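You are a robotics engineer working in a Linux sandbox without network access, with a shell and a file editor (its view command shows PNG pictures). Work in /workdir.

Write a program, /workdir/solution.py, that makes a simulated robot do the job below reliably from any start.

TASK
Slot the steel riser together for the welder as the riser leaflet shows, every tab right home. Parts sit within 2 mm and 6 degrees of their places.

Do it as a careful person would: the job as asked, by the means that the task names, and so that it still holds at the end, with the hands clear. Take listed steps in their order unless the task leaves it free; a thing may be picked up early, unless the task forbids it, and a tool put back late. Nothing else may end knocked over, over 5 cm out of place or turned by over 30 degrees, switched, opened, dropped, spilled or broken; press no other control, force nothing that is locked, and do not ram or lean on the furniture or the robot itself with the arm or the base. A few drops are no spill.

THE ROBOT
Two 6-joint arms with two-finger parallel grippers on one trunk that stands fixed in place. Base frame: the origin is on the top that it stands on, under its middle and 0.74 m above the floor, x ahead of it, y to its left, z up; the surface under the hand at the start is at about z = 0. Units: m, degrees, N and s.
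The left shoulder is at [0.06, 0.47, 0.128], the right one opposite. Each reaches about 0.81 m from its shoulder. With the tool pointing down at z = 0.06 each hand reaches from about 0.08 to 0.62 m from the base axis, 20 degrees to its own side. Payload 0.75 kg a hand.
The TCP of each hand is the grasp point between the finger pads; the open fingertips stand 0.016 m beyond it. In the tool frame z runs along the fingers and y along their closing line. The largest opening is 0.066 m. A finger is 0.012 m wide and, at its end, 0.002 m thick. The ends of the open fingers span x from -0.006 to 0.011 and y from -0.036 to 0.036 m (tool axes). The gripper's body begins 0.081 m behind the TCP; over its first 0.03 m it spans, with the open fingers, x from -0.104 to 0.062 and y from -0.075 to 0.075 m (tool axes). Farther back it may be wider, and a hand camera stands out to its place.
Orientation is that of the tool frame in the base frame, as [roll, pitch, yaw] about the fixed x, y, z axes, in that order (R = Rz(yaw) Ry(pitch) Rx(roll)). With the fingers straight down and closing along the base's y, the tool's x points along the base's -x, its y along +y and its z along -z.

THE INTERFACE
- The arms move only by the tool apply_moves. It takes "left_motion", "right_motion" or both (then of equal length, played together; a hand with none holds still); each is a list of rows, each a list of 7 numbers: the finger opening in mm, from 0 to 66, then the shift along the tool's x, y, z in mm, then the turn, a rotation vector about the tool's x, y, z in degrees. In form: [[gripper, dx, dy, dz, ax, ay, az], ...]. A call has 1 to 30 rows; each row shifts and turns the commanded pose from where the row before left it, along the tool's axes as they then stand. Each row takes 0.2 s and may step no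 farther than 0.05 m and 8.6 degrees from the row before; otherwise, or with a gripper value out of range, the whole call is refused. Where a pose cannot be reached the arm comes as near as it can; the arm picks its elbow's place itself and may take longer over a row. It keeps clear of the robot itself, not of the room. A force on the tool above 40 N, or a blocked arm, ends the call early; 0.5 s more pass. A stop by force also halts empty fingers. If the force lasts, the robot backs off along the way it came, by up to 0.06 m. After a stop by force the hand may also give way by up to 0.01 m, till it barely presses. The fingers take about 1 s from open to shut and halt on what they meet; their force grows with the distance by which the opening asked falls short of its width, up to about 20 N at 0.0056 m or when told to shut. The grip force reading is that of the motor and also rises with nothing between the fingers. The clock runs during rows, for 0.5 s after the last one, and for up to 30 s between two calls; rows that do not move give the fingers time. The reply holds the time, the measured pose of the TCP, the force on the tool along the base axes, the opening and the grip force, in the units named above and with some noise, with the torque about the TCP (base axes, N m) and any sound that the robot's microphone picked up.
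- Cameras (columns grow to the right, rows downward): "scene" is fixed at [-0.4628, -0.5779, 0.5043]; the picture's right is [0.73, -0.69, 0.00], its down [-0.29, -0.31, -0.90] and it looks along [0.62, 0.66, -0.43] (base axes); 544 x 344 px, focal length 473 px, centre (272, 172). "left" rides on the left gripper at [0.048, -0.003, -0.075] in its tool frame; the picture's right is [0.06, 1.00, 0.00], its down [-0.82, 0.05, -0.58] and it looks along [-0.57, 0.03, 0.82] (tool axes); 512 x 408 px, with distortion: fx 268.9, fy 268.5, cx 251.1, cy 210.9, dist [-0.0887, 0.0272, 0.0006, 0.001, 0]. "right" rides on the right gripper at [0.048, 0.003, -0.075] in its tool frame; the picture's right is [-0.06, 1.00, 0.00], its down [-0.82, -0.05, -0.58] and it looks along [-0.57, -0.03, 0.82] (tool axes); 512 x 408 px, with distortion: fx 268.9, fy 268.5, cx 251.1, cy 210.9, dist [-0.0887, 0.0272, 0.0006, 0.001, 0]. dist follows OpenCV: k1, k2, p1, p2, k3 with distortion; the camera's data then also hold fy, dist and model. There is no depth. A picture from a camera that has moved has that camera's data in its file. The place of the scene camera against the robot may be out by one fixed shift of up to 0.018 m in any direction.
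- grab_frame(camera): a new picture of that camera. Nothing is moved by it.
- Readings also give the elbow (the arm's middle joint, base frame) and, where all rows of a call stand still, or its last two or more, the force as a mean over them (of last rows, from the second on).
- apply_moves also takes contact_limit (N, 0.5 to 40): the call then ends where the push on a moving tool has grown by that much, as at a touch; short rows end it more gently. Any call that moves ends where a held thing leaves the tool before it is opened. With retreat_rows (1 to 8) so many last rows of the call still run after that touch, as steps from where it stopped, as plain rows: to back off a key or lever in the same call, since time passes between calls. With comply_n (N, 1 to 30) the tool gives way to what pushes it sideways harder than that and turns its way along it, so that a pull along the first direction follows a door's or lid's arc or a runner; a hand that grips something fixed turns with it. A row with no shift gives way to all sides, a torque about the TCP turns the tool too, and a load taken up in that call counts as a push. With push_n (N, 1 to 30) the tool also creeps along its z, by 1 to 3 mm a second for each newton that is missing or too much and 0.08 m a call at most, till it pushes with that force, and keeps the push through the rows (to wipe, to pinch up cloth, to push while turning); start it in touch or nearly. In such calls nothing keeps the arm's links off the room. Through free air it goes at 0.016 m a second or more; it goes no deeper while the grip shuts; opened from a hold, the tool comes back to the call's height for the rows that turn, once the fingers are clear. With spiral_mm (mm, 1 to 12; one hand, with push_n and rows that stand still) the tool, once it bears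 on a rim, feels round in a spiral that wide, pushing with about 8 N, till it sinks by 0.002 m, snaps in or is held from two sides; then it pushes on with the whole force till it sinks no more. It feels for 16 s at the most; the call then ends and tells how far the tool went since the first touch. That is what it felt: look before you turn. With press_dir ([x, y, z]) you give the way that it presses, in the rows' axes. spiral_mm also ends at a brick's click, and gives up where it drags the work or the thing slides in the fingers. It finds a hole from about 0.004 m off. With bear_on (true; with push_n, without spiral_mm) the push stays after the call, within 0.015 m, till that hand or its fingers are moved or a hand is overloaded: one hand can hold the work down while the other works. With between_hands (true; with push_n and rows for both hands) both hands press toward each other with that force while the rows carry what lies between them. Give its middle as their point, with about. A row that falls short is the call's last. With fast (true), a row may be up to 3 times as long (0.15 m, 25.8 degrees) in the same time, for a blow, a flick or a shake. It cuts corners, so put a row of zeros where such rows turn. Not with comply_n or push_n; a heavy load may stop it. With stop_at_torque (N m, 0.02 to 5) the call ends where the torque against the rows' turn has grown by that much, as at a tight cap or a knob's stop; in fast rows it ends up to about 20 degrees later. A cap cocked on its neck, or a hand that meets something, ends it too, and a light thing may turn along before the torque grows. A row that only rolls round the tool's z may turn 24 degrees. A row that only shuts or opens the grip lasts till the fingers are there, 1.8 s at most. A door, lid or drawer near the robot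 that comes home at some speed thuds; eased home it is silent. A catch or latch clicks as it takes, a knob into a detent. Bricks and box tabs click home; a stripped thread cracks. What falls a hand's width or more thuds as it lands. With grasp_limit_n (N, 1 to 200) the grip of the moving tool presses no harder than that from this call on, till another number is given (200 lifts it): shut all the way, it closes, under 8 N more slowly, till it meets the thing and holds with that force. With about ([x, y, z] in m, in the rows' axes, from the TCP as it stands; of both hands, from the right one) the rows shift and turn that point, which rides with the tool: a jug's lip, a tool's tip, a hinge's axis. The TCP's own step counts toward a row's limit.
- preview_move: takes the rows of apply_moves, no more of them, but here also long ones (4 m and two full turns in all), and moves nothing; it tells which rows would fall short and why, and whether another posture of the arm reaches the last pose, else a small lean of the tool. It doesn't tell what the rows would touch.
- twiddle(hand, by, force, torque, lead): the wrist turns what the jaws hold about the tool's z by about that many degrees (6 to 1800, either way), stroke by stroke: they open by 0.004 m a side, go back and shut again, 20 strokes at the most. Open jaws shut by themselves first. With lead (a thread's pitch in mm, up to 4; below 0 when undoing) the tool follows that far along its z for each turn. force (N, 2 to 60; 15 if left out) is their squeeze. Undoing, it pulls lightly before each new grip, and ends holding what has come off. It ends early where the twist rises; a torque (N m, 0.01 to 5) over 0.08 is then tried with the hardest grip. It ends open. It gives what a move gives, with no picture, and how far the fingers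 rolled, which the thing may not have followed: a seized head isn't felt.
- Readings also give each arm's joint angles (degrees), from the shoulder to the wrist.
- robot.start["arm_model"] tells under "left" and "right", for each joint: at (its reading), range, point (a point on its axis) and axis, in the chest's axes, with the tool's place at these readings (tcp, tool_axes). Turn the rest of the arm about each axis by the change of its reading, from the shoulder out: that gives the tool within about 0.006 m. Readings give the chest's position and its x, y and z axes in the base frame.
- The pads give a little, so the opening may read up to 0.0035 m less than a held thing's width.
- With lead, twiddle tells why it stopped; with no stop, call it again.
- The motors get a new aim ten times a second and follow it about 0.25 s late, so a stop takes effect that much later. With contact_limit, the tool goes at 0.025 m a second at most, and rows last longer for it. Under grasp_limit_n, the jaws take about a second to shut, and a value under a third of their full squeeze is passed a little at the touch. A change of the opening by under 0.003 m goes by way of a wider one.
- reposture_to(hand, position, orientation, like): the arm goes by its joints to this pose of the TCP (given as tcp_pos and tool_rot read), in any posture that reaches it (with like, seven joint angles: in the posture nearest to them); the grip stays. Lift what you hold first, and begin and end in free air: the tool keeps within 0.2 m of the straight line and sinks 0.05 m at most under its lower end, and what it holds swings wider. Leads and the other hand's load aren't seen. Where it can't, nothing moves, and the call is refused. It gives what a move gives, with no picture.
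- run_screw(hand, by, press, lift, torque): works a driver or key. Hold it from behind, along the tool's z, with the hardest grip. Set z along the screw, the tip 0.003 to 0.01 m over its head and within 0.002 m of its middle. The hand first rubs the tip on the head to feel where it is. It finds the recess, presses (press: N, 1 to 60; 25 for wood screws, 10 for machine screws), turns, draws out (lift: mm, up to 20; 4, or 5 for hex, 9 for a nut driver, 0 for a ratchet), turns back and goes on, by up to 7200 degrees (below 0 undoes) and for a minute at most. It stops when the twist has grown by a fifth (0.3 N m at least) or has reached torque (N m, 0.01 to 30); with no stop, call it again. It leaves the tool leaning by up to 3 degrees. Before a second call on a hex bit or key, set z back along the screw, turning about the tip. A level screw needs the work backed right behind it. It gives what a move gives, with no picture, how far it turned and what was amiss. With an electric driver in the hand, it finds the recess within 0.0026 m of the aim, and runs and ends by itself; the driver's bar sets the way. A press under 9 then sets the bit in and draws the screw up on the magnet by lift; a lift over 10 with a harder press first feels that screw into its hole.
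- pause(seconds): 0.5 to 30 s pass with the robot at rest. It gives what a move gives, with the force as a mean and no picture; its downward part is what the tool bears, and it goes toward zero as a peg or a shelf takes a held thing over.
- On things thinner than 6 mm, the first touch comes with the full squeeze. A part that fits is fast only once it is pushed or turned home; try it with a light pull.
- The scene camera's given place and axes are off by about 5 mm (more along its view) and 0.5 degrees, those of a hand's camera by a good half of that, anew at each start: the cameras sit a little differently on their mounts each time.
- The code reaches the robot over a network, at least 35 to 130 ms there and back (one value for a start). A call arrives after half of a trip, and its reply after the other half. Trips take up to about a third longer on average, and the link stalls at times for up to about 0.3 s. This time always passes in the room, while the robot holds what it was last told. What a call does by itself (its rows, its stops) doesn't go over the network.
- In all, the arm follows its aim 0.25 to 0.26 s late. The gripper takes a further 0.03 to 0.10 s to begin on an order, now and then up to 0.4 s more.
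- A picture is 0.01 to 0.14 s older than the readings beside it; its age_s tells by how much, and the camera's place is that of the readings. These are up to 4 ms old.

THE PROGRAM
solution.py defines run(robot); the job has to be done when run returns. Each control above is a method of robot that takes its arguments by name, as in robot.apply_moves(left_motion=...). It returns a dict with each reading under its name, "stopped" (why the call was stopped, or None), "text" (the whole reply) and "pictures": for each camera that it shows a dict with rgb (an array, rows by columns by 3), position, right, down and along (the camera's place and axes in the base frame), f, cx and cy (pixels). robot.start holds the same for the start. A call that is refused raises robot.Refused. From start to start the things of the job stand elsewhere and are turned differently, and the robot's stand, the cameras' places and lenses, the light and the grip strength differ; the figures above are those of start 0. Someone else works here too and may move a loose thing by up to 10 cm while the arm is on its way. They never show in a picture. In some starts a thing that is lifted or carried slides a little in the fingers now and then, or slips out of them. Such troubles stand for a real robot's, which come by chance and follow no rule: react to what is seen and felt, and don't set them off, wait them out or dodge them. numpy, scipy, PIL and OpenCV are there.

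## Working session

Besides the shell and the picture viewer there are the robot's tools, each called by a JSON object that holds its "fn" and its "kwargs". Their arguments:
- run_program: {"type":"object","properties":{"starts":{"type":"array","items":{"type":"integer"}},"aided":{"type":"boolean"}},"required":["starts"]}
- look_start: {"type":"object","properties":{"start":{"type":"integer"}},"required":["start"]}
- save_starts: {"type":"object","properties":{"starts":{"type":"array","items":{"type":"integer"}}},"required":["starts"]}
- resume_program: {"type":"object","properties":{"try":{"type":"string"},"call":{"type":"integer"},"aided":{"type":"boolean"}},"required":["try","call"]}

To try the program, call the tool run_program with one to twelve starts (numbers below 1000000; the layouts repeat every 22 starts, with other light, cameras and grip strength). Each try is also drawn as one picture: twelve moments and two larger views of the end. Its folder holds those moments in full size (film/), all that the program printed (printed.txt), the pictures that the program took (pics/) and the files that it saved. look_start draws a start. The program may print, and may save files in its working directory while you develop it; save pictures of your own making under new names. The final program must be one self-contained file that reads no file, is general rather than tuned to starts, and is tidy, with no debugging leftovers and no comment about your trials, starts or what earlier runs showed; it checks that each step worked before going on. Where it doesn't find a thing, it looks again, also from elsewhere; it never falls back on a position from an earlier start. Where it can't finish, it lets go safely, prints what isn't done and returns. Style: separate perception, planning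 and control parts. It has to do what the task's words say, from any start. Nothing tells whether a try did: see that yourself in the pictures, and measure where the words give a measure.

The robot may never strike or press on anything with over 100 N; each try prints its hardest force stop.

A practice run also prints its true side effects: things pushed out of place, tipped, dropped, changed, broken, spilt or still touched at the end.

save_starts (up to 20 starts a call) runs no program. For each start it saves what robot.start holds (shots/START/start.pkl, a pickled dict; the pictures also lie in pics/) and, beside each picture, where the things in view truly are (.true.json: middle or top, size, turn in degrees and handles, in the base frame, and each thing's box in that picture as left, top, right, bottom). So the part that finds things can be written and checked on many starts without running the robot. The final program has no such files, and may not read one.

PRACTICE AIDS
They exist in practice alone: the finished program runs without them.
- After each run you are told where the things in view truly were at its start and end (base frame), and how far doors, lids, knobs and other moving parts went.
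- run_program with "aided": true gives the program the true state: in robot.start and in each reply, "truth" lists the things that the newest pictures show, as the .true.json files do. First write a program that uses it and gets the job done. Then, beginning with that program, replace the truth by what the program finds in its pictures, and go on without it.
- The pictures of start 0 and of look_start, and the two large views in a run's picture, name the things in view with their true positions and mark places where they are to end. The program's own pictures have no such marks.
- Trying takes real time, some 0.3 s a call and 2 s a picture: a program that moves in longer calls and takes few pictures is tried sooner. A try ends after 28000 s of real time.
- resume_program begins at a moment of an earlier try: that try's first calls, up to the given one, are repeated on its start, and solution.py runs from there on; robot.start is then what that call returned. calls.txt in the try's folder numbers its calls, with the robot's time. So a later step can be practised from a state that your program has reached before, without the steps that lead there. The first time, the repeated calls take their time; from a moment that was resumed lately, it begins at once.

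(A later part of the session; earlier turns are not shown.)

```bash
cd /workdir && cat src/g_planning.py && cat src/c_parts.py
```

```text
# ======================================================================================
# Planning: hand poses and ways between them that keep clear of everything.
# ======================================================================================

DOWN = turn("y", 180)


def hand_pose(position, yaw=0.0, pitch=0.0):
    """A tool pose with the fingers down. At yaw 0 its camera looks ahead; negative pitch lifts its gaze."""
    return pose(position) @ turn("z", yaw) @ turn("y", pitch) @ DOWN


def aimed(arm, target, yaw, pitch, distance, below=12.0):
    """A tool pose whose camera has a target at a distance, so many degrees to the clear side of its axis."""
    tool, seat = hand_pose((0, 0, 0), yaw, pitch), arm.model.seat
    spot = seat[:3, 3] + distance * (turn("y", below) @ seat)[:3, 2]
    return pose(target - apply(tool, spot)) @ tool


def grasps(kind):
    """Tool poses in a part's frame with the hand's tilt, least tilted first. The fingers end equally low in all."""
    spins = (0,) if len(kind.turns) > 1 else (0, 180)
    for tilt, spin in itertools.product((0, -20, 20) + (-48, 48, -60, 60) * kind.round, spins):
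        depth = (kind.depth - PAD_HALF_WIDTH * np.sin(abs(tilt) * DEG)) / np.cos(tilt * DEG)
        yield pose(kind.grip) @ turn("z", spin) @ turn("y", tilt) @ DOWN @ shift(-PAD_MIDDLE, 0, depth - FINGERTIP), tilt


def openings(kind):
    """How wide the fingers open to take a part, and to let go of it."""
    return min(kind.width + 18, OPEN), min(kind.width + (12 if kind.width > 10 else 8), OPEN)


@dataclasses.dataclass
class Transfer:
    """How one part gets to one seat."""

    price: float
    arm: object
    part: Part
    seat: np.ndarray
    grasp: np.ndarray  # the tool in the part's frame
    spin: float  # the turn about its axis with which the part is reckoned to lie
    turn: float  # the turn about its axis with which it goes into the seat


class Planner:
    """Judges poses and routes by their clearance from what is on the bench and from the other arm."""

    CRUISE = 150.0
    LOOK_BACK = 65.0

    def __init__(self, bench, arms):
        self.bench, self.arms = bench, arms

    def other(self, arm):
        return next(one for one in self.arms if one is not arm)

    @staticmethod
    def arm_body(arm, q, opening):
        tool, points, _ = arm.layout(q)
        return Body(arm.side, Shape(*whole_hand(round(opening)).hulls, rod(*apply(inv(tool), points[[2, 4]]), 40)), tool)

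    def obstacles(self, arm, but=(), other_at=None):
        other = self.other(arm)
        arm_poses = [other.q] if other_at is None else other_at
        bodies = [FIXTURES, *self.bench.bodies(), *(self.arm_body(other, q, other.gape) for q in arm_poses)]
        return [body for body in bodies if body not in but and body is not arm.held]

    @staticmethod
    def clearance(arm, q, obstacles, opening=None, enough=15.0):
        """The least distance, up to what is enough, from the hand, its forearm and its load to obstacles and table."""
        tool, joints, _ = arm.layout(q)
        points = hand_skin(round(arm.gape if opening is None else opening))
        if arm.held is not None:
            points = np.concatenate([points, apply(arm.grip, arm.held.kind.skin)])
        points = np.concatenate([apply(tool, points), np.linspace(joints[2], joints[4], 8)])
        radii = np.append(np.zeros(len(points) - 8), np.full(8, 40.0))
        least = min(enough, 3 * points[:, 2].min())
        for body in obstacles:
            local = apply(inv(body.pose), points)
            low, high = body.shape.bounds
            near = np.all((local > low - radii[:, None] - least) & (local < high + radii[:, None] + least), axis=1)
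            for hull in body.shape.hulls if near.any() else ():
                least = min(least, (hull.distances(local[near]) - radii[near]).min())
        return least

    @staticmethod
    def line(arm, q, end):
        """Joint readings along the straight line from where q puts the tool to another pose."""
        start, joints = arm.layout(q)[0], []
        distance, angle = gap(start, end)
        count = int(max(distance / 28, angle / 7)) + 1
        for share in np.arange(1, count + 1) / count:
            q = arm.joints_for(blend(start, end, share), q)
            if q is None:
                return None
            joints.append(q)
        return joints

    @staticmethod
    def swing(arm, q, end, pace):
        """Joint readings evenly between two postures."""
        ways = [arm.layout(q + share * (end - q))[0] for share in np.linspace(0, 1, 7)]
        distance, angle = np.sum([gap(a, b) for a, b in zip(ways, ways[1:])], axis=0)
        count = int(max(distance / pace, angle / 7.6)) + 1
        return [q + (end - q) * (k + 1) / count for k in range(count)]

    def route(self, arm, goal):
        """Joint readings from the arm's place to a goal: direct, or up, across and down; None if there is no way."""
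        end, start = arm.joints_for(goal), arm.tool
        if end is None:
            return None
        obstacles = self.obstacles(arm)
        needed = min(10.0, self.clearance(arm, arm.q, obstacles), self.clearance(arm, end, obstacles)) - 2
        hang = 0 if arm.held is None else arm.held.kind.height
        hub = hand_pose((190, arm.sign * 230, 220), -90 * arm.sign)
        ways = [([], None, [])]
        for height, middle in itertools.product((self.CRUISE - 40 + hang, self.CRUISE + hang, self.CRUISE + 60 + hang), (None, hub)):
            ways.append(([shift(0, 0, max(height - start[2, 3], 0)) @ start], middle, [shift(0, 0, max(height - goal[2, 3], 0)) @ goal]))
        for up, middle, down in ways:
            joints = self.way(arm, up, middle, down, end, goal)
            if joints and all(self.clearance(arm, q, obstacles) >= needed for q in joints[:-1]):
                return joints
        return None

    def way(self, arm, up, middle, down, end, goal):
        pace = 45.0 if arm.held is None else 32.0
        joints = self.line(arm, arm.q, up[0]) if up else []
        over = arm.joints_for(down[0]) if down else end
        if joints is None or over is None:
            return None
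        stops = [over]
        if middle is not None:
            at_hub = arm.joints_for(middle)
            stops = [np.append(at_hub[:5], q[5]) for q in (arm.q, over)] + stops
        for stop in stops:
            joints += self.swing(arm, joints[-1] if joints else arm.q, stop, pace)
        descent = self.line(arm, over, goal) if down else []
        return None if descent is None else joints + descent

    def stances(self, arm, kind, at, grasp, opening, obstacles):
        """The turns with which the hand can be on a part in some pose: price, turn and joint readings of each."""
        found = []
        for yaw in kind.turns:
            tool = at @ turn("z", yaw) @ grasp
            q = arm.joints_for(tool) if tool[2, 2] < -0.45 and abs(tool[2, 1]) < 0.13 else None
            away = [] if q is None else [arm.joints_for(far, q) for far in (tool @ shift(0, 0, -self.LOOK_BACK), shift(0, 0, 45) @ tool)]
            if q is None or any(one is None for one in away):
                continue
            room = [self.clearance(arm, one, obstacles, opening, 10) for one in (q, *away)]
            if room[0] > 0.5 and min(room[1:]) > 4:
                stretch = np.linalg.norm(np.subtract(*arm.layout(q)[1][[1, 4]]))
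                near_limit = np.maximum(12 - np.minimum(q - arm.chain.limits[:, 0], arm.chain.limits[:, 1] - q) / DEG, 0).sum()
                found.append((30 - sum(room) + max(stretch - 480, 0) / 25 + near_limit / 3 + abs(q[5]) / DEG / 60, yaw, q))
        return found

    def transfer(self, part, seat):
        """The easiest way to bring a part to a seat with one grasp, or None."""
        kind, best = part.kind, None
        for (grasp, tilt), arm in itertools.product(grasps(kind), self.arms):
            if best is not None and best.price < abs(tilt) / 2:
                break
            obstacles = self.obstacles(arm, [part], [])
            picks = self.stances(arm, kind, part.pose, grasp, openings(kind)[0], obstacles)
            places = self.stances(arm, kind, self.bench.place_of(kind, seat), grasp, openings(kind)[1], obstacles) if picks else []
            for (first, spin, start), (second, yaw, end) in itertools.product(picks, places):
                price = first + second + abs(tilt) / 4 + abs(end[5] - start[5]) / DEG / 90
                if best is None or price < best.price:
                    best = Transfer(price, arm, part, seat, grasp, spin, yaw)
        return best

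    def next_transfer(self, kind):
        """The first transfer of the best pairing of a kind's spare parts with its empty seats, or None."""
        parts = [part for part in self.bench.parts if part.kind is kind and part.seat is None]
        seats = [seat for seat in kind.seats if not any(part.seat is seat for part in self.bench.parts)]
        table = [[self.transfer(part, seat) for seat in seats] for part in parts]
        prices = np.array([[1e3 if plan is None else plan.price for plan in row] for row in table]).reshape(len(parts), len(seats))
        plans = [table[i][j] for i, j in zip(*linear_sum_assignment(prices))]
        return min(filter(None, plans), key=lambda plan: plan.price, default=None)

    def hover_height(self, arm, tool):
        """How far above a pose the hand with its load is clear of everything."""
        obstacles, reached = self.obstacles(arm, other_at=[]), 0
        for height in range(20, 120, 5):
            q = arm.joints_for(shift(0, 0, height) @ tool)
            reached = reached if q is None else height
            if q is not None and self.clearance(arm, q, obstacles) > 11:
                break
        return reached

    def posts(self, plan, margin):
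        """Poses from which the other hand can watch a part go in, keeping a margin from the first; best first."""
        arm, watcher, kind = plan.arm, self.other(plan.arm), plan.part.kind
        seated = self.bench.place_of(kind, plan.seat) @ turn("z", plan.turn)
        part = Part(kind, shift(0, 0, min(kind.entry, 11) + 3) @ seated)
        tool = part.pose @ plan.grasp
        stations = [arm.joints_for(shift(0, 0, height) @ seated @ plan.grasp) for height in (0, 45, 90)]
        hands = [self.arm_body(arm, q, openings(kind)[0]) for q in stations if q is not None]
        things = self.obstacles(watcher, [plan.part], [])
        feet = adjoint_points(box_corners(*np.transpose(kind.shape.bounds))[::2])

        def knowledge(eye, at, screens):
            view = eye.lens.imagined(at @ eye.model.seat)
            for screen in screens:
                view.screen_off(*screen)
            sole = adjoint(inv(part.pose) @ self.bench.sole.pose)
            of_part, of_sole = (Sighting(view, body, [*things, part]).foreseen_doubt() for body in (part, self.bench.sole))
            return np.linalg.inv(of_part + sole @ of_sole @ sole.T)

        own, found = knowledge(arm, tool, [(fingers(kind.width), tool)]), []
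        for yaw, pitch, distance in itertools.product(range(0, 360, 15), (-12, -28, -44), (185, 225, 270)):
            post = aimed(watcher, apply(part.pose, (0, 0, kind.height / 4)), yaw, pitch, distance, 9)
            q = watcher.joints_for(post)
            if q is not None and self.clearance(watcher, q, hands, OPEN, margin) >= margin and self.clearance(watcher, q, things, OPEN, 18) >= 18:
                doubt = np.linalg.inv(own + knowledge(watcher, post, [(fingers(OPEN), post), (whole_hand(kind.width), tool)]))
                found.append((np.einsum("nij,jk,nik", feet, doubt, feet), post))
        return [post for _, post in sorted(found, key=lambda pair: pair[0])]


# ======================================================================================
# The kit, as drawn on the leaflet and measured on the parts. A part's origin is the middle
# of the face or shoulder that it sits on; flat parts stand in their own x-z plane.
# ======================================================================================


def plate(outline, holes=(), pieces=()):
    """A flat part; convex pieces may stand for it where clearance is reckoned."""
    prism = Prism(outline, -3, 3, holes, turn("x", 90), 1.6)
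    prism.hulls = [Hull([(x, y, z) for x, z in piece for y in (-3, 3)]) for piece in pieces] or prism.hulls
    return Shape(prism)


def tab(x, width):
    half = [(width / 2, 0), (width / 2, -9.2), (width / 2 - 1.3, -10.5)]
    return [(x - u, z) for u, z in half] + [(x + u, z) for u, z in half[::-1]]


def collar(bore, spigot, radius, height):
    return Shape(Turned([(bore, -spigot), (6.5, -spigot), (8, 1.5 - spigot), (8, 0), (radius, 0), (radius, height),
                         (bore + 1, height), (bore, height - 1)]))


SOLE = Shape(Prism(rounded(190, 128, 8), -12, 0, outline_step=4, holes=[
    *(rectangle(x, y, 15.3, 7.3) for x in (-13, 13) for y in (-17, 17)),
    *(rectangle(0, y, 7.3, 19.3) for y in (-36, 36)),
    *(rectangle(x, y, 7.3, 17.3) for x in (-30, 30) for y in (-38, 38)),
    *(circle(x, 0, 17.2) for x in (-74, 74))]))
SOLE_TOP = 12.0

BUSH = collar(5.1, 10, 13, 12)
BOSS = collar(4.9, 8, 15, 20)
PILOT = Shape(Turned([(0, -11), (3.4, -11), (4.5, -9.9), (4.5, 0), (9, 0), (9, 10), (5, 10), (5, 18.5), (1.3, 28), (0, 28)], step=1.2))
GUSSET = plate([(-15, 0), *tab(0, 18), (15, 0), (15, 12), (-4.5, 46), (-15, 46)])
CHEEK = plate(mirrored([*tab(13, 14), (54, 0), (54, 60), (50, 60), (50, 67.5), (48.7, 69), (41.3, 69), (40, 67.5), (40, 60),
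                        (36.1, 60), (33.6, 56), (33.6, 30), (26.4, 30), (26.4, 56), (23.9, 60)]), [circle(0, 32, 24)],
              [mirrored([(20, -10.5), (54, 0), (54, 60)]), rectangle(-45, 64.5, 10, 9), rectangle(45, 64.5, 10, 9)])
WEB = plate(mirrored([(10.9, 0), (13.4, 5), (13.4, 30.5), (20.6, 30.5), (20.6, 5), (23.1, 0), *tab(38, 16), (52, 0), (52, 14), (28, 60)]))
TOP = Shape(Prism(rounded(120, 56, 5.5), 0, 8, outline_step=2.5, holes=[
    circle(0, 0, 18), *(rectangle(x, y, 12.6, 8.2) for x in (-45, 45) for y in (-17.4, 17.4))]))

PLATE_RACK = Shape(block(0, 0, 170, 130, 0, 5), *(block(x + side, 0, 5, 110, 5, 16, step=7) for x in (-69, -23, 23, 69) for side in (-6.2, 6.2)))
BUSH_RACK = Shape(block(0, 0, 170, 190, 0, 5), block(0, -66, 170, 48, 5, 17, [circle(x, -66, 17.2, 16) for x in (-56, -4, 52)]),
                  block(52, 2, 40, 40, 5, 17, [circle(52, 2, 10, 12)]), *(block(x, 66, 8, 40, 5, 17, step=6) for x in (-38, 6)),
                  *(block(x + side, 2, 5, 36, 5, 16, step=6) for x in (-62, -16) for side in (-6.2, 6.2)))
LEAFLET = Shape(Prism(rectangle(0, 148, 420, 296), -3, 0, frame=turn("x", 63), step=10))


class Kind:
    """One kind of part: its look, its seats in the sole plate's frame, and how to hold it."""

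    def __init__(self, name, shape, seats, mass, entry, width, grip, depth, turns, rests_on=None, inward=0.0):
        self.name, self.shape, self.seats, self.mass = name, shape, seats, mass
        self.entry = entry  # how high over its seat it first meets the work
        self.width = width  # across the pads
        self.grip = np.array(grip, float)  # the point between the pads
        self.depth = depth  # how far the fingertips reach past that point
        self.turns = turns  # the turns about its z axis that leave it the same
        self.rests_on = rests_on  # the kind that locates it, if not the sole plate
        self.inward = inward  # how far toward the middle it keeps while it passes its neighbours
        self.round = len(turns) > 2
        self.foot, self.height = -shape.bounds[0][2], shape.bounds[1][2]
        self.skin = np.concatenate([hull.skin(8) for hull in shape.hulls])

    def postures(self):
        """The poses in which a round part rests on a level at the origin."""
        lying = shift(0, 0, self.width / 2) @ turn("y", 90) @ shift(*-self.grip)
        return {"standing": [shift(0, 0, self.foot)], "lying": [turn("z", yaw) @ lying for yaw in range(0, 360, 20)]}


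ANY_TURN = range(0, 360, 15)
ACROSS = turn("z", 90)

BUSHES = Kind("short bush", BUSH, [shift(x) for x in (-74, 74)], 0.05, 10, 26, (0, 0, 9), 7.3, ANY_TURN)
GUSSETS = Kind("gusset", GUSSET, [turn("z", yaw) @ shift(36) for yaw in (90, -90)], 0.06, 10.5, 6, (-6, 0, 30), 9, (0,))
CHEEKS = Kind("cheek plate", CHEEK, [shift(0, y) for y in (-17, 17)], 0.28, 10.5, 6, (0, 0, 54), 6, (0, 180), inward=4.0)
WEBS = Kind("cross web", WEB, [shift(x) @ ACROSS for x in (-30, 30)], 0.22, 60, 6, (-1.3, 0, 55), 6, (0, 180))
TOPS = Kind("top plate", TOP, [shift(0, 0, 60)], 0.39, 9, 56, (0, 0, 4), 8, (0, 180), CHEEKS)
BOSSES = Kind("tall boss", BOSS, [shift(0, 0, 68)], 0.11, 8, 30, (0, 0, 13), 9, ANY_TURN, TOPS)
PILOTS = Kind("brass pilot", PILOT, [shift(0, 0, 88)], 0.035, 11, 18, (0, 0, 7.5), 5.8, ANY_TURN, BOSSES)

LEAFLET_ORDER = (BUSHES, GUSSETS, CHEEKS, WEBS, TOPS, BOSSES, PILOTS)
ROUND_KINDS = [kind for kind in LEAFLET_ORDER if kind.round]

RACKS = {
    "plate rack": (PLATE_RACK, [(kind, shift(x, 0, 16) @ ACROSS) for kind, x in ((CHEEKS, -69), (CHEEKS, -23), (WEBS, 23), (WEBS, 69))]),
    "bush rack": (BUSH_RACK, [(GUSSETS, shift(x, 2, 16) @ ACROSS) for x in (-62, -16)] + [(TOPS, shift(-16, 66, 17))])}

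# ======================================================================================
# The hand, in the tool frame.
# ======================================================================================

OPEN = 66.0
FINGERTIP = 16.0
PAD_MIDDLE = 3.0
PAD_HALF_WIDTH = 6.0
FINGER_SECTIONS = ((FINGERTIP, -2.5, 9, 0, 2.5), (0, -9.2, 12.8, 0, 10), (-40, -26, 25, 3, 27), (-60, -32, 32, 4, 31))


def box_corners(x, y, z):
    return np.array(list(itertools.product(x, y, z)), float)


@functools.lru_cache(None)
def fingers(opening):
    one = np.concatenate([box_corners((x0, x1), (opening / 2 + y0, opening / 2 + y1), (z,)) for z, x0, x1, y0, y1 in FINGER_SECTIONS])
    return Shape(Hull(one), Hull(one * (1, -1, 1)))


@functools.lru_cache(None)
def whole_hand(opening):
    """Fingers, carriages, rail, camera, bracket and wrist."""
    boxes = [((-33, 33), (-opening / 2 - 34, opening / 2 + 34), (-81, -58)), ((-36, 38), (-75, 75), (-111, -81)),
             ((35, 64), (-24, 24), (-115, -68)), ((-104, -30), (-26, 26), (-160, -85)), ((-40, 40), (-40, 40), (-225, -111))]
    return Shape(fingers(opening), *(Hull(box_corners(*box)) for box in boxes))


@functools.lru_cache(None)
def hand_skin(opening):
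    return np.concatenate([hull.skin(5 if k < 2 else 16) for k, hull in enumerate(whole_hand(opening).hulls)])
```

```bash
cd /workdir && cat src/f_bench.py
```

```text
# ======================================================================================
# Perception of the bench: what stands where.
# ======================================================================================

WORK_AREA = np.array([(-90.0, -440.0), (440.0, 440.0)])
ON_LEVEL = spread((8, 8, 1.0), (0.4, 0.4, 5))
STANDING = spread((3, 3, 1.0), (1, 1, 10))
AT_REST = spread((0.5, 0.5, 0.25), (0.7, 0.5, 0.8))
SET_DOWN = spread(2.0, 3.0)
IN_FINGERS = spread((2, 0.3, 2), (0.6, 3, 0.6))
CAMERA_DOUBT = spread(1.5, 0.3)

FIXTURES = Body("robot", Shape(
    rod((0, 0, 0), (0, 0, 38), 49), rod((0, 0, 38), (0, 0, 68), 42), rod((0, 0, 60), (-8, 0, 95), 30), rod((0, 0, 70), (-140, 0, 520), 20),
    *(rod((60, y, 0), (60, y, height), radius) for y in (-470, 470) for height, radius in ((20, 105), (85, 65), (160, 40)))))


class Part(Body):
    """A part of the kit: loose, in a rack, or on the work."""

    def __init__(self, kind, at, base=None):
        super().__init__(kind.name, kind.shape, at)
        self.kind = kind
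        self.base = base  # the rack or sole plate that holds it
        self.seat = None  # the seat in which it was seen to be home

    @property
    def middle(self):
        return apply(self.pose, self.kind.grip)


def nearest(point, others):
    """Which of some points, seen from above, is so close to this one that both must be the same thing?"""
    distances = [np.linalg.norm((point - other)[:2]) for other in others]
    return int(np.argmin(distances)) if min(distances, default=np.inf) < 18 else None


def spots(step, centre=None, reach=0.0):
    """A grid of places on the bench top: all of the work area, or round a centre."""
    low, high = WORK_AREA if centre is None else (centre[:2] - reach, centre[:2] + reach)
    return np.stack(np.meshgrid(*(np.arange(a, b + step / 2, step) for a, b in zip(low, high)), [0.0]), -1).reshape(-1, 3)


def sweep(views, shape, places, postures, slack, count):
    """The likeliest poses of a shape that is set down at any of some places in any of some postures."""
    size = np.linalg.norm(np.subtract(*shape.bounds))
    poses = np.tile(np.array(postures)[:, None], (1, len(places), 1, 1))
    poses[..., :3, 3] += places
    values, cover = np.zeros(poses.shape[:2]), np.full(len(places), 0.5)
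    for view in views:
        shown = np.flatnonzero(view.shows(places, -size / 4) if size < 100 else view.frames(places, -size / 4))
        cover[shown] += size < 100
        tiles = np.unique(np.floor(places[shown, :2] / max(90, size)), axis=0, return_inverse=True)[1].ravel()
        for members in (shown[tiles == tile] for tile in np.unique(tiles)):
            centre = places[members].mean(0)
            moves = np.tile(np.eye(4), (len(members), 1, 1))
            moves[:, :3, 3] = places[members] - centre
            for k, posture in enumerate(postures):
                edges = world_edges(view, [Body("", shape, pose(centre) @ posture)], most=int(np.clip(size / 2, 40, 110)))
                values[k, members] += scores(view, edges, moves, slack)
    return best_apart(poses.reshape(-1, 4, 4), (values / np.sqrt(cover)).ravel(), box_corners(*np.transpose(shape.bounds)) * (size > 100), count, max(size / 4, 24))


def level_doubt(body, sigma):
    """The covariance of a body's twist, given standard deviations along the axes of the bench."""
    return about(pose(rotation=body.pose[:3, :3].T), sigma)


def snap(views, bodies, moves, slack, scenery=(), reluctance=0.0):
    """Move some bodies together by whichever of many moves (world poses) matches the views best."""
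    corners = apply(bodies[0].pose, box_corners(*np.transpose(bodies[0].shape.bounds)))
    travel = np.linalg.norm(corners @ moves[:, :3, :3].transpose(0, 2, 1) + moves[:, None, :3, 3] - corners, axis=2).mean(1)
    values = sum(scores(view, world_edges(view, bodies, scenery), moves, slack) for view in views) - reluctance * travel
    best = moves[np.argmax(values)]
    for body in bodies:
        body.pose = best @ body.pose


def moves_about(frame, *axes):
    return frame @ grid(*axes) @ inv(frame)


def line_up(view, bodies, scenery, reach):
    """Shift a view by up to some mm so that it roughly matches known bodies."""
    centre = pose(bodies[0].pose[:3, 3], view.pose[:3, :3])
    step = np.clip(np.linalg.norm(centre[:3, 3] - view.eye) / 80, 1.5, 3)
    moves = moves_about(centre, (reach, step), (reach, step), (min(reach, 12), 3 * step), 0, 0, (min(reach / 5, 6), step))
    view.pose = inv(moves[scores(view, world_edges(view, bodies, scenery), moves, 5).argmax()]) @ view.pose


def register(view, bodies, scenery, reach):
    """Find a view's pose against known bodies, from up to some mm off."""
    expected = view.pose.copy()
    line_up(view, bodies, scenery, reach)
    return Fit([view], scenery).look(view, bodies).tie(view, spread(reach, reach / 4), expected).solve((8, 5, 3, 2, 2))


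class Bench:
    """All that is known to be on the bench."""

    def __init__(self):
        self.sole = self.leaflet = None
        self.racks, self.parts = {}, []

    def bodies(self):
        return [body for body in (self.sole, self.leaflet, *self.racks.values(), *self.parts) if body is not None]

    def group(self, base):
        return [base] + [part for part in self.parts if part.base is base]

    def find_sole(self, view):
        """Look for the sole plate in a view whose pose may be some degrees out."""
        best, turns = (0.45, None), [shift(0, 0, SOLE_TOP) @ turn("z", yaw) for yaw in range(0, 180, 7)]
        believed = view.pose.copy()
        for at in sweep([view], SOLE, spots(9), turns, 8, 5):
            sole, view.pose = Body("sole plate", SOLE, at), believed
            share, count = register(view, [sole], [], 15).agreement()
            if count > 120 and share > best[0]:
                best = share, believed @ inv(view.pose) @ at
        view.pose = believed
        if best[1] is not None:
            self.sole = Body("sole plate", SOLE, shift(*best[1][:2, 3], SOLE_TOP) @ turn("z", heading(best[1])))
        return self.sole is not None

    def settle_on(self, views, body, scenery=None, sigma=ON_LEVEL):
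        """Fit a body that rests on a level; how far the views bear it out, and with how many edges."""
        fit = Fit([body], self.bodies() if scenery is None else scenery).tie(body, level_doubt(body, sigma))
        for view in views:
            fit.look(view, [body])
        return fit.solve((5, 3, 2)).agreement()

    def find_leaflet(self, views):
        for at in sweep(views, LEAFLET, spots(12), [turn("z", yaw) for yaw in range(-150, -25, 5)], 7, 2):
            leaflet = Body("leaflet", LEAFLET, at)
            snap(views, [leaflet], moves_about(at, (12, 3), (9, 3), 0, 0, 0, (6, 1.5)), 3, self.bodies())
            share, count = self.settle_on(views, leaflet)
            if share > 0.55 and count > 90:
                self.leaflet = leaflet
                return

    def locate(self, base, view, views, places, yaws):
        """Look in one view for a rack or the work, with all that it holds, and check it in all views."""
        group, best = self.group(base), (0.56, None)
        loaded = Shape(*(Shape(body.shape, frame=inv(base.pose) @ body.pose) for body in group))
        scenery = [body for body in self.bodies() if body not in group]
        for at in sweep([view], loaded, places, [shift(0, 0, base.pose[2, 3]) @ turn("z", yaw) for yaw in yaws], 7, 3):
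            body = Body(base.name, loaded, at)
            snap([view], [body], moves_about(at, (9, 3), (9, 3), 0, 0, 0, (6, 1.5)), 3)
            if self.settle_on([view], body, scenery)[0] > 0.45:
                share, count = self.settle_on(views, body, scenery)
                if share > best[0] and count > 400:
                    best = share, body.pose @ inv(base.pose)
        for body in group if best[1] is not None else ():
            body.pose = best[1] @ body.pose
        return best[1] is not None

    def find_rack(self, name, views):
        shape, contents = RACKS[name]
        rack, known = Body(name, shape), self.parts
        self.parts = known + [Part(kind, place, rack) for kind, place in contents]
        if any(self.locate(rack, view, views, spots(10), range(0, 360, 8)) for view in views):
            self.racks[name] = rack
        else:
            self.parts = known

    def levels(self, places):
        """The places, each raised to the top of the rack or plate under it."""
        places = places.copy()
        for body in [self.sole, *self.racks.values()]:
            for hull in body.shape.hulls:
                top = hull.corners[:, 2].max()
                local = apply(inv(body.pose), places)
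                local[:, 2] = top - 1
                over = hull.distances(local) < 0
                places[over, 2] = np.maximum(places[over, 2], top + body.pose[2, 3])
        return places

    def guess(self, kind, postures, views, spot):
        """The best fit of a round part near a spot, and how far the views bear it out."""
        views = [view for view in views if view.shows(spot[None], -10)[0]]
        at = sweep(views, kind.shape, self.levels(spots(3, spot, 15)), postures, 3, 1)[0]
        part = Part(kind, at)
        snap(views, [part], moves_about(pose(at[:3, 3]), (3, 1), (3, 1), 0, 0, 0, (10, 10) if len(postures) > 1 else 0), 2)
        share, count = self.settle_on(views, part, sigma=STANDING)
        return share * min(count / 80, 1) - 0.01 * abs(part.pose[2, 3] - at[2, 3]), part

    def find_round_parts(self, views, wanted, places):
        """Look for some loose round parts, standing or lying, among the edges that nothing known explains."""
        for view in views:
            view.discount(self.bodies(), self.bodies())
            for body in filter(None, (FIXTURES, self.leaflet)):
                view.blank(body.shape, body.pose)
        known, sites, guesses, things = [part.middle for part in self.parts], [], [], []
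        for kind in dict.fromkeys(wanted):
            for at in sweep(views, kind.shape, self.levels(places), kind.postures()["standing"], 3, 7):
                if nearest(at[:3, 3], known + sites) is None:
                    sites.append(at[:3, 3])
        for site in sites:
            here = [self.guess(kind, kind.postures()["standing"], views, site) for kind in ROUND_KINDS]
            if 0.3 < max(share for share, _ in here) < 0.6:
                here += [self.guess(kind, kind.postures()["lying"], views, site) for kind in ROUND_KINDS]
            guesses += [(share, part) for share, part in here if share > 0.53 and nearest(part.middle, known) is None]
        for share, part in sorted(guesses, key=lambda guess: -guess[0]):
            k = nearest(part.middle, [middle for middle, _, _ in things])
            if k is None:
                things.append((part.middle, share, {part.kind: (share, part)}))
            elif share > things[k][1] - 0.06:
                things[k][2].setdefault(part.kind, (share, part))
        table = np.array([[fits.get(kind, (0,))[0] for kind in wanted] for _, _, fits in things]).reshape(len(things), len(wanted))
        self.parts += [things[i][2][wanted[j]][1] for i, j in zip(*linear_sum_assignment(table, maximize=True)) if table[i, j]]

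    def missing(self):
        """The kinds of the round parts that have not been found."""
        return [kind for kind in ROUND_KINDS for _ in kind.seats[sum(part.kind is kind for part in self.parts):]]

    def examine(self, views, base, loose=None, pads=None, reach=6):
        """Refit a rack, the work or a lone part with all that it holds, and the views of it.

        A loose part may be farther from where it was thought to be. If pads is given (their frame, in the part's),
        that part is in the fingers of the hand that took the first view.
        """
        group = [body for body in self.group(base) if body is not loose]
        shown = group + [loose] * (loose is not None)
        fit = Fit([*views, *shown], [FIXTURES, *self.bodies()])
        fit.tie(base, level_doubt(base, STANDING if isinstance(base, Part) else spread((2, 2, 0.5), (0.15, 0.15, 1))))
        for part in group[1:]:
            fit.tie(part, AT_REST, to=base)
        in_hand = None if pads is None else inv(views[0].pose) @ loose.pose
        for view in views:
            fit.look(view, shown).tie(view, CAMERA_DOUBT)
            line_up(view, group, fit.scenery, reach)
        if pads is not None:
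            loose.pose = views[0].pose @ in_hand
            snap(views, [loose], moves_about(loose.pose @ pads, (6, 1), 0, (9, 1), 0, (14, 2), 0), 2, fit.scenery, 0.002)
            fit.tie(loose, about(pads, IN_FINGERS), to=views[0])
        elif loose is not None:
            fit.tie(loose, SET_DOWN, to=base)
        return fit.solve()

    def place_of(self, kind, seat):
        """Where a seat is, leaning toward the parts that locate it as they truly sit."""
        below = [part for part in self.parts if part.kind is kind.rests_on and part.seat is not None]
        if not below:
            return self.sole.pose @ seat
        poses = [inv(self.sole.pose) @ part.pose for part in below]
        x, y = np.mean([at[:2, 3] - part.seat[:2, 3] for at, part in zip(poses, below)], axis=0)
        yaw = 0 if kind.round else np.mean([wrap(heading(at) - heading(part.seat), 180) for at, part in zip(poses, below)])
        return self.sole.pose @ shift(0.75 * x, 0.75 * y) @ turn("z", 0.75 * yaw) @ seat

    def off_seat(self, part, seat):
        """How far a part is from a seat: sideways and upward (mm), and in angle (degrees)."""
        off = inv(self.sole.pose @ seat) @ part.pose
        angle = lean(off) if part.kind.round else min(gap(off, turn("z", yaw))[1] for yaw in part.kind.turns)
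        return np.hypot(off[0, 3], off[1, 3]), off[2, 3], angle
```

```bash
cd /workdir && tail -n 22 runs/013_start4/ex.txt | cut -c1-400; echo ------; tail -n 42 runs/013_start1/ex.txt | cut -c1-330 | head -32
```

```text
    self.nudge(blend(start, tool, (k + 1) / count))
    ~~~~~~~~~~^^^^^^^^^^^^^^^^^^^^^^^^^^^^^^^^^^^^^
  File "solution.py", line 1767, in <lambda>
    old=getattr(cls,name); setattr(cls,name,lambda *a,**k:f(old,*a,**k))
                                                          ~^^^^^^^^^^^^
  File "solution.py", line 1782, in _
    CUR['goal']=self.joints_for(tool,self.q); old(self,tool,*a,**k); e=self.tool[:3,3]-tool[:3,3]
                                              ~~~^^^^^^^^^^^^^^^^^^
  File "solution.py", line 1498, in nudge
    self.send([detour, aim] if small else [aim])
    ~~~~~~~~~^^^^^^^^^^^^^^^^^^^^^^^^^^^^^^^^^^^
  File "solution.py", line 1767, in <lambda>
    old=getattr(cls,name); setattr(cls,name,lambda *a,**k:f(old,*a,**k))
                                                          ~^^^^^^^^^^^^
  File "solution.py", line 1778, in _
    try: return old(self,aims,**o)
                ~~~^^^^^^^^^^^^^^^
  File "solution.py", line 1470, in send
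    raise Trouble(f"the {self.side} arm was stopped ({reply['stopped'] or 'out of reach'})")
<run_path>.Trouble: the right arm was stopped (stopped in row 1 (right hand): the force on the tool passed its limit at 40 N (the readings are from after the stop) (hand on the other arm); the commanded pose is now the measured one)

END [494s #518] real 785
------
  look 10 [166s #127] 0.71/110,0.76/104 cam 0.4 0.74/207,0.68/62 cam 0.4 slip (0.1 0.0 -0.2 | -0.2 0.2 0.1) seat (-2.7 0.4 13.1 | 0.2 0.9 -0.0) cpu 0.3
    creep 1.0,-0.4,0.9/0.1 0.8,0.8,0.8/0.2
  look 11 [168s #131] 0.68/113,0.79/104 cam 0.5 0.74/206,0.68/62 cam 0.3 slip (0.0 0.0 0.0 | -0.0 0.1 0.0) seat (1.2 -0.1 13.8 | 0.0 -0.0 0.1) cpu 0.4
    creep -0.7,-0.8,-0.1/0.3 0.9,0.4,0.6/0.4 0.6,0.4,1.2/0.3
    press [9.7] -0.1,0.3,-0.6f2 -0.4,0.5,-0.8f7
  look 12 [173s #139] 0.68/104,0.81/104 cam 0.2 0.73/204,0.72/54 cam 0.1 slip (-0.0 -0.0 0.1 | 0.1 0.3 -0.1) seat (0.6 -0.2 8.3 | -0.2 -0.2 0.1) cpu 0.3
    creep -0.4,-1.2,-4.8/0.5 0.0,-1.2,-3.7/0.5
  look 13 [175s #143] 0.68/122,0.78/103 cam 0.2 0.73/210,0.65/62 cam 0.4 slip (0.1 0.0 -0.2 | -0.0 0.2 0.0) seat (-1.5 0.1 17.5 | 0.1 0.4 -0.2) cpu 0.3
    creep 0.3,-0.2,3.0/0.2 0.4,2.6,5.9/0.9
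  look 14 [177s #147] 0.70/119,0.79/103 cam 0.3 0.73/210,0.65/62 cam 0.2 slip (0.1 0.0 -0.3 | -0.1 -0.0 0.0) seat (3.1 -0.6 18.9 | -0.3 -0.6 0.2) cpu 0.3
    creep -0.2,-0.5,-0.1/0.1 -0.4,-0.4,0.5/0.2 0.0,0.1,-1.1/0.2 0.2,-0.8,-1.7/0.4 0.4,0.5,0.1/0.0
    press [8.6] -0.1,0.4,0.1f4 -0.3,0.5,-1.9f2
  look 15 [184s #157] 0.67/100,0.78/98 cam 0.4 0.72/203,0.72/41 cam 0.3 slip (-0.2 -0.0 0.4 | -0.0 1.6 0.0) seat (0.6 -0.4 6.2 | 0.1 1.1 0.0) cpu 0.5
    creep 0.4,0.1,-8.2/0.6 0.4,-0.0,0.3/0.0
  look 16 [186s #161] 0.73/126,0.78/104 cam 0.4 0.73/211,0.65/62 cam 0.3 slip (0.3 -0.0 -0.6 | 0.0 0.3 -0.0) seat (-0.3 -0.0 21.7 | -0.1 0.5 0.0) cpu 0.4
    creep -0.3,0.0,1.4/0.0 -0.5,1.0,3.5/0.2 0.0,0.3,2.6/0.3 -0.6,-0.3,0.6/0.1
  look 17 [190s #167] 0.69/118,0.75/104 cam 0.2 0.74/206,0.65/62 cam 0.2 slip (-0.2 0.0 0.5 | -0.0 0.0 0.0) seat (0.0 0.6 13.5 | -0.0 -0.2 -0.1) cpu 0.3
    creep -0.1,-0.3,-0.8/0.1 0.0,-1.2,0.7/0.2 0.8,0.2,1.3/0.2
    press [9.8] -0.3,0.8,-1.2f4 -0.6,1.8,-1.0f8
  look 18 [195s #175] 0.72/107,0.77/105 cam 0.4 0.75/203,0.69/61 cam 0.4 slip (0.1 -0.1 -0.2 | -0.1 5.0 0.1) seat (1.3 -0.4 8.9 | 0.4 4.4 0.1) cpu 0.3
TROUBLE [195s #175] the short bush does not go home
Traceback (most recent call last):
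  File "solution.py", line 1825, in run
    try: job.run()
         ~~~~~~~^^
  File "solution.py", line 1739, in run
    self.fit_one(kind)
    ~~~~~~~~~~~~^^^^^^
  File "solution.py", line 1733, in fit_one
    self.place(plan)
    ~~~~~~~~~~^^^^^^
  File "solution.py", line 1767, in <lambda>
```

```bash
cd /workdir && grep -n -A14 "PICK.*top plate" runs/013_start4/ex.txt | cut -c1-330; echo -----; grep -B16 "TROUBLE" runs/013_start7/ex.txt | cut -c1-330; ls runs/013_start4 runs/013_start4/film
```

```text
161:PICK [489s #514] top plate right [ 165.4 -160.3   17.4] seat [ 0.  0. 60.] price 7
162-  look 59 [492s #516] 0.90/144,0.82/186 cam 0.6 moved (-0.7 0.4 -0.2 | -0.5 0.1 -0.4) cpu 0.1
163-STOP [493s #518] apply_moves time: 494.4 left_tcp_pos: [0.1673, 0.0382, 0.1156] left_tool_rot: [173.8, 5.0, -178.2] left_ft_force: [0.9, -5.4, 1.4] left_moment: [0.29, 0.06, 0.06] left_width: 0.0136 left_gripper_force: 0.1 left_joint angles: [78.7, 22.7, 0.0, 80.4, -6.0, 82.3, 81.8] left_
164-TROUBLE [494s #518] the right arm was stopped (stopped in row 1 (right hand): the force on the tool passed its limit at 40 N (the readings are from after the stop) (hand on the other arm); the commanded pose is now the measured one)
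165-    creep 2.8,2.9,7.5/0.9
166-Traceback (most recent call last):
167-  File "solution.py", line 1825, in run
168-    try: job.run()
169-         ~~~~~~~^^
170-  File "solution.py", line 1739, in run
171-    self.fit_one(kind)
172-    ~~~~~~~~~~~~^^^^^^
173-  File "solution.py", line 1729, in fit_one
174-    self.pick(plan)
175-    ~~~~~~~~~^^^^^^
-----
    creep -0.9,1.1,2.0/0.4
  look 30 [290s #271] 0.68/195,0.67/58 cam 0.2 0.82/231,0.82/80 cam 0.1 slip (-0.2 -0.0 0.2 | 0.1 -0.1 0.0) seat (0.6 -1.4 23.1 | -0.2 0.3 -0.5) cpu 0.6
    creep -0.2,0.1,-0.0/0.2 1.5,-0.2,0.1/0.3 1.2,-0.2,-0.7/0.2 -0.9,0.1,-0.6/0.1
  look 31 [294s #277] 0.66/180,0.74/60 cam 0.3 0.82/222,0.81/81 cam 0.3 slip (0.2 0.0 -0.6 | 0.0 -0.0 0.1) seat (1.0 -0.5 13.6 | 0.1 0.1 -0.2) cpu 0.4
    creep -0.5,-0.7,-0.6/0.2 0.4,-0.1,-1.4/0.2 0.1,-0.5,1.5/0.3
    press [10.5] 0.1,1.1,-0.6f7 0.1,1.4,-0.7f10
  look 32 [300s #285] 0.64/181,0.80/54 cam 0.2 0.81/219,0.79/70 cam 0.2 slip (-0.0 0.0 0.5 | 0.6 0.0 -0.2) seat (-0.0 -0.5 9.3 | 0.5 -0.0 0.0) cpu 0.5
    creep -0.2,-0.6,-5.6/0.6 -0.1,-0.1,-2.7/0.2
  look 33 [302s #289] 0.65/201,0.75/56 cam 0.4 0.82/229,0.80/77 cam 0.2 slip (-0.1 -0.0 -0.3 | -0.3 -0.0 0.1) seat (-0.1 0.1 19.4 | -0.2 -0.0 0.0) cpu 0.4
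    creep -0.0,0.5,1.1/0.3 -0.2,0.2,4.1/0.4 -0.2,0.2,2.7/0.2
  look 34 [305s #294] 0.66/191,0.70/58 cam 0.3 0.83/226,0.78/78 cam 0.2 slip (0.1 -0.0 0.3 | -0.1 -0.0 -0.0) seat (0.3 -0.4 15.7 | -0.3 -0.1 0.0) cpu 0.4
    creep 0.4,1.1,0.6/0.5 0.2,-0.7,-1.4/0.3 0.3,0.3,-1.3/0.3 0.2,0.1,-0.7/0.3
    press [8.3] -0.3,-0.5,-2.0f0 -0.1,-0.5,-3.6f2 -0.3,-0.3,-5.9f2
  look 35 [312s #304] 0.64/180,0.80/58 cam 0.3 0.82/214,0.53/61 cam 0.2 slip (5.5 0.2 3.3 | 0.6 -13.3 0.0) seat (-1.6 0.6 -1.9 | 0.4 13.2 -0.4) cpu 0.4
    creep -0.2,-2.7,-6.1/0.8 -0.1,0.2,-1.3/0.3 -0.1,0.6,-0.0/0.4
  look 36 [317s #311] 0.65/283,0.81/61 cam 0.6 0.83/217,0.42/86 cam 0.1 seat (-0.9 0.1 -1.3 | 0.1 11.5 0.0) cpu 0.3
TROUBLE [317s #311] the gusset is not home
runs/013_start4:
calls.txt
ex.txt
film
film.png
log.pkl
pics
printed.txt
solution.py

runs/013_start4/film:
00_0s.png
01_26s.png
02_46s.png
03_96s.png
04_121s.png
05_151s.png
06_178s.png
07_222s.png
08_275s.png
09_343s.png
10_403s.png
11_494s.png
```

```bash
cd /workdir && cat src/e_kinematics.py
```

```text
# ======================================================================================
# Perception of the arms themselves: where a hand truly is when its motors give a reading.
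# ======================================================================================


class Chain:
    """The joints of one arm as its motors see them."""

    def __init__(self, model, chest):
        self.moving = [k for k, (low, high) in enumerate(model["range"]) if high > low]
        self.at = np.array(model["at"])[self.moving] * DEG
        self.limits = np.array(model["range"])[self.moving] * DEG
        self.points = np.array(model["point"])[self.moving] * 1000 + chest
        self.axes = unit(np.array(model["axis"])[self.moving])
        axes = Rotation.from_matrix(np.array(model["tool_axes"]).T).as_matrix()
        self.tool = pose(np.array(model["tcp"]) * 1000 + chest, axes)

    def layout(self, q):
        """The tool's pose, and a point on and the direction of each joint's axis."""
        T, points, axes = np.eye(4), [], []
        for point, axis, angle in zip(self.points, self.axes, q - self.at):
            R = rotation_of(axis * angle)
            T = T @ pose(point - R @ point, R)
            points.append(apply(T, point))
            axes.append(T[:3, :3] @ axis)
        return T @ self.tool, np.array(points), np.array(axes)

    def forward(self, q):
        return self.layout(q)[0]

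    def jacobian(self, q):
        tool, points, axes = self.layout(q)
        return tool, np.vstack([(np.cross(axes, tool[:3, 3] - points) @ tool[:3, :3]).T, (axes @ tool[:3, :3]).T])

    def inverse(self, T, seed):
        """Joint angles near the seed that give a pose, or None."""
        q = np.array(seed, float)
        for _ in range(40):
            tool, J = self.jacobian(q)
            step = np.linalg.lstsq(J, to_twist(inv(tool) @ T), rcond=None)[0]
            if np.abs(step).max() < 1e-5:
                return q + step
            q += step * min(1.0, 0.35 / np.abs(step).max())
        return None

    def posture(self, T):
        """The joint angles for a pose with the elbow up and the wrist unflipped, or None."""
        wrist = (T @ inv(self.tool) @ pose(self.points[4]))[:3, 3] - self.points[1]
        if np.linalg.norm(wrist) > np.linalg.norm(np.diff(self.points[[1, 2, 4]], axis=0), axis=1).sum() - 12:
            return None
        seed = np.array([0, 10, 70, 0, 90, 0]) * DEG
        ahead = self.layout(seed)[1][4] - self.points[1]
        seed[0] = self.axes[0, 2] * wrap((np.arctan2(wrist[1], wrist[0]) - np.arctan2(ahead[1], ahead[0])) / DEG) * DEG
        tool, J = self.jacobian(seed)
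        seed[5] = J[5, 5] * heading(inv(tool) @ T) * DEG
        q = self.inverse(T, seed)
        return None if q is None else wrap(q, 2 * np.pi)

    def allows(self, q, margin=2 * DEG):
        return q is not None and bool(np.all((q > self.limits[:, 0] + margin) & (q < self.limits[:, 1] - margin)))

    def gravity(self, q, load):
        """Rough torques (N m) of the links' weight and a load (kg) about the joints."""
        tool, points, axes = self.layout(q)
        centres = np.array([(points[1] + points[2]) / 2, (points[2] + points[4]) / 2, apply(tool, (5, 0, -110)), tool[:3, 3]])
        masses = np.array([0.8, 0.7, 0.9, load]) * (np.array([1, 2, 5, 5]) >= np.arange(6)[:, None])
        return 9.81e-3 * np.einsum("jm,jmk,jk->j", masses, np.cross(centres - points[:, None], -UP), axes)


class ArmModel:
    """A chain with its errors: joint zeros, sag under weight, the foot's place and the camera's seat."""

    SIGMA = np.concatenate([np.full(6, 3 * DEG), np.array([0.01, 0.1, 0.15, 0.5, 0.3, 0.01]) * DEG, [2.0, 2.0, 1.0], spread((2, 2, 4.5), 0.3)])

    def __init__(self, chain, mount):
        self.chain, self.mount = chain, mount
        self.errors = np.zeros(len(self.SIGMA))

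    @property
    def seat(self):
        """The camera's pose in the tool frame."""
        return self.mount @ from_twist(self.errors[15:])

    def bend(self, q, load):
        return self.errors[:6] + self.errors[6:12] * self.chain.gravity(q, load)

    def tool(self, q, load=0.0):
        return pose(self.errors[12:15]) @ self.chain.forward(q + self.bend(q, load))

    def camera(self, q, load=0.0):
        """The camera's pose and how its twist changes with the errors."""
        tool, J = self.chain.jacobian(q + self.bend(q, load))
        camera = pose(self.errors[12:15]) @ tool @ self.seat
        J = adjoint(inv(self.seat)) @ J
        return camera, np.hstack([J, J * self.chain.gravity(q, load), np.vstack([camera[:3, :3].T, np.zeros((3, 3))]), np.eye(6)])

    def reading_for(self, tool, seed=None, load=0.0):
        """The joint readings at which the tool truly has a pose, or None if it is out of reach."""
        tool = pose(-self.errors[12:15]) @ tool
        q = self.chain.posture(tool) if seed is None else self.chain.inverse(tool, seed)
        if q is not None:
            q = q - self.bend(q - self.errors[:6], load)
        return q if self.chain.allows(q) else None


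class Calibration:
    """Fits both arms' errors and the sole plate's place to camera poses measured against that plate."""

    def __init__(self, models, sole):
        self.models, self.sole = list(models), sole
        self.records = []

    def add(self, model, q, load, camera, doubt):
        root = np.linalg.cholesky(np.linalg.inv(doubt + np.diag(spread(0.25, 0.06) ** 2))).T
        self.records.append((model, q, load, inv(self.sole.pose) @ camera, root))

    def solve(self, move_sole=True):
        size = len(ArmModel.SIGMA)
        for _ in range(6):
            prior = 1 / np.concatenate([ArmModel.SIGMA] * len(self.models) + [[1e3, 1e3, 10] if move_sole else [1e-6] * 3])
            rows, residuals = [np.diag(prior)], [prior * np.concatenate([m.errors for m in self.models] + [np.zeros(3)])]
            for model, q, load, seen, root in self.records:
                camera, slope = model.camera(q, load)
                J = np.zeros((6, len(prior)))
                J[:, size * self.models.index(model):][:, :size] = slope
                J[:, -3:] = -adjoint(inv(seen))[:, [0, 1, 5]]
                residual = root @ to_twist(inv(self.sole.pose @ seen) @ camera)
                trust = (1 + residual @ residual / 40) ** -0.5
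                rows.append(trust * root @ J)
                residuals.append(trust * residual)
            step = -np.linalg.lstsq(np.vstack(rows) / prior, np.concatenate(residuals), rcond=None)[0] / prior
            for k, model in enumerate(self.models):
                model.errors += step[size * k:][:size]
            self.sole.pose = self.sole.pose @ shift(*step[-3:-1]) @ turn("z", step[-1] / DEG)
```

```bash
cd /workdir && cat tools2.py | head -80; cat show2.py; cat src/a_geometry.py | grep -n "^def \|^class "
```

```text
from tools import *
loadsrc(globals(),'h')
def start_of(k): return pickle.load(open(f'/workdir/shots/{k}/start.pkl','rb'))
def truth_of(k):
    import json
    out={}
    for f in glob.glob(f'/workdir/shots/{k}/pics/*.true.json'):
        for t in json.load(open(f))['things']: out[(t['name'],tuple(t['centre']))]=t
    return list(out.values())
class FakeRobot:
    def __init__(s,k): s.start=start_of(k)
def draw_hulls(im,v,body,col=(0,0,255)):
    for h in body.shape.hulls:
        px=v.project(apply(body.pose,h.corners)); cv2.polylines(im,[cv2.convexHull(np.round(px).astype(np.int32))],True,col)
class Replay:
    """Rebuilds views from a log."""
    def __init__(s,run):
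        D=pickle.load(open(run+'/log.pkl','rb')); s.pics=D['pics']; s.moves=D['moves']; s.start=D['start']; s.D=D
        s.link=Link(s); s.arms={a.side:a for a in s.link.arms}
    def view(s,i,logged=False):
        l=s.pics[i]; v=View(l['pic']); v.index=i
        for side,a in s.arms.items(): a.q=l['q'][side]
        tools=l['tools'] if logged else {k:a.tool for k,a in s.arms.items()}
        v.pose=l['pose'].copy() if logged else tools[l['side']]@s.arms[l['side']].model.seat
        for side in s.arms: v.screen_off((fingers if side==l['side'] else whole_hand)(round(max(l['widths'][side],0))),tools[side])
        return v
from tools import *
D=pickle.load(open(sys.argv[1]+'/log.pkl','rb'))['pics']
sel=sys.argv[2].split(',')
L=[(i,l) for i,l in enumerate(D) if any((s.isdigit() and int(s)==i) or (not s.isdigit() and l['tag'].startswith(s)) for s in sel)]
ims=[]
for i,l in L:
    im=cv2.rotate((255*(l['pic']['rgb'][...,::-1]/255.)**0.75).astype(np.uint8),cv2.ROTATE_180).copy()
    cv2.putText(im,f"{i} {l['side'][0]} {l['tag']}",(3,16),0,0.6,(0,255,255),1); ims.append(im)
mont(ims,'v/a.png',int(sys.argv[3]) if len(sys.argv)>3 else 3,float(sys.argv[4]) if len(sys.argv)>4 else 1)
20:def pose(position=(0, 0, 0), rotation=None):
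28:def shift(x=0.0, y=0.0, z=0.0):
32:def rotation_of(vector):
36:def vector_of(rotation):
40:def turn(axis, degrees):
44:def inv(T):
48:def apply(T, points):
52:def from_twist(twist):
56:def to_twist(T):
60:def adjoint(T):
68:def adjoint_points(points):
73:def spread(mm, degrees):
78:def about(frame, sigma):
83:def unit(v):
87:def wrap(degrees, period=360.0):
91:def heading(T):
95:def lean(T):
100:def gap(A, B):
106:def blend(A, B, share):
```

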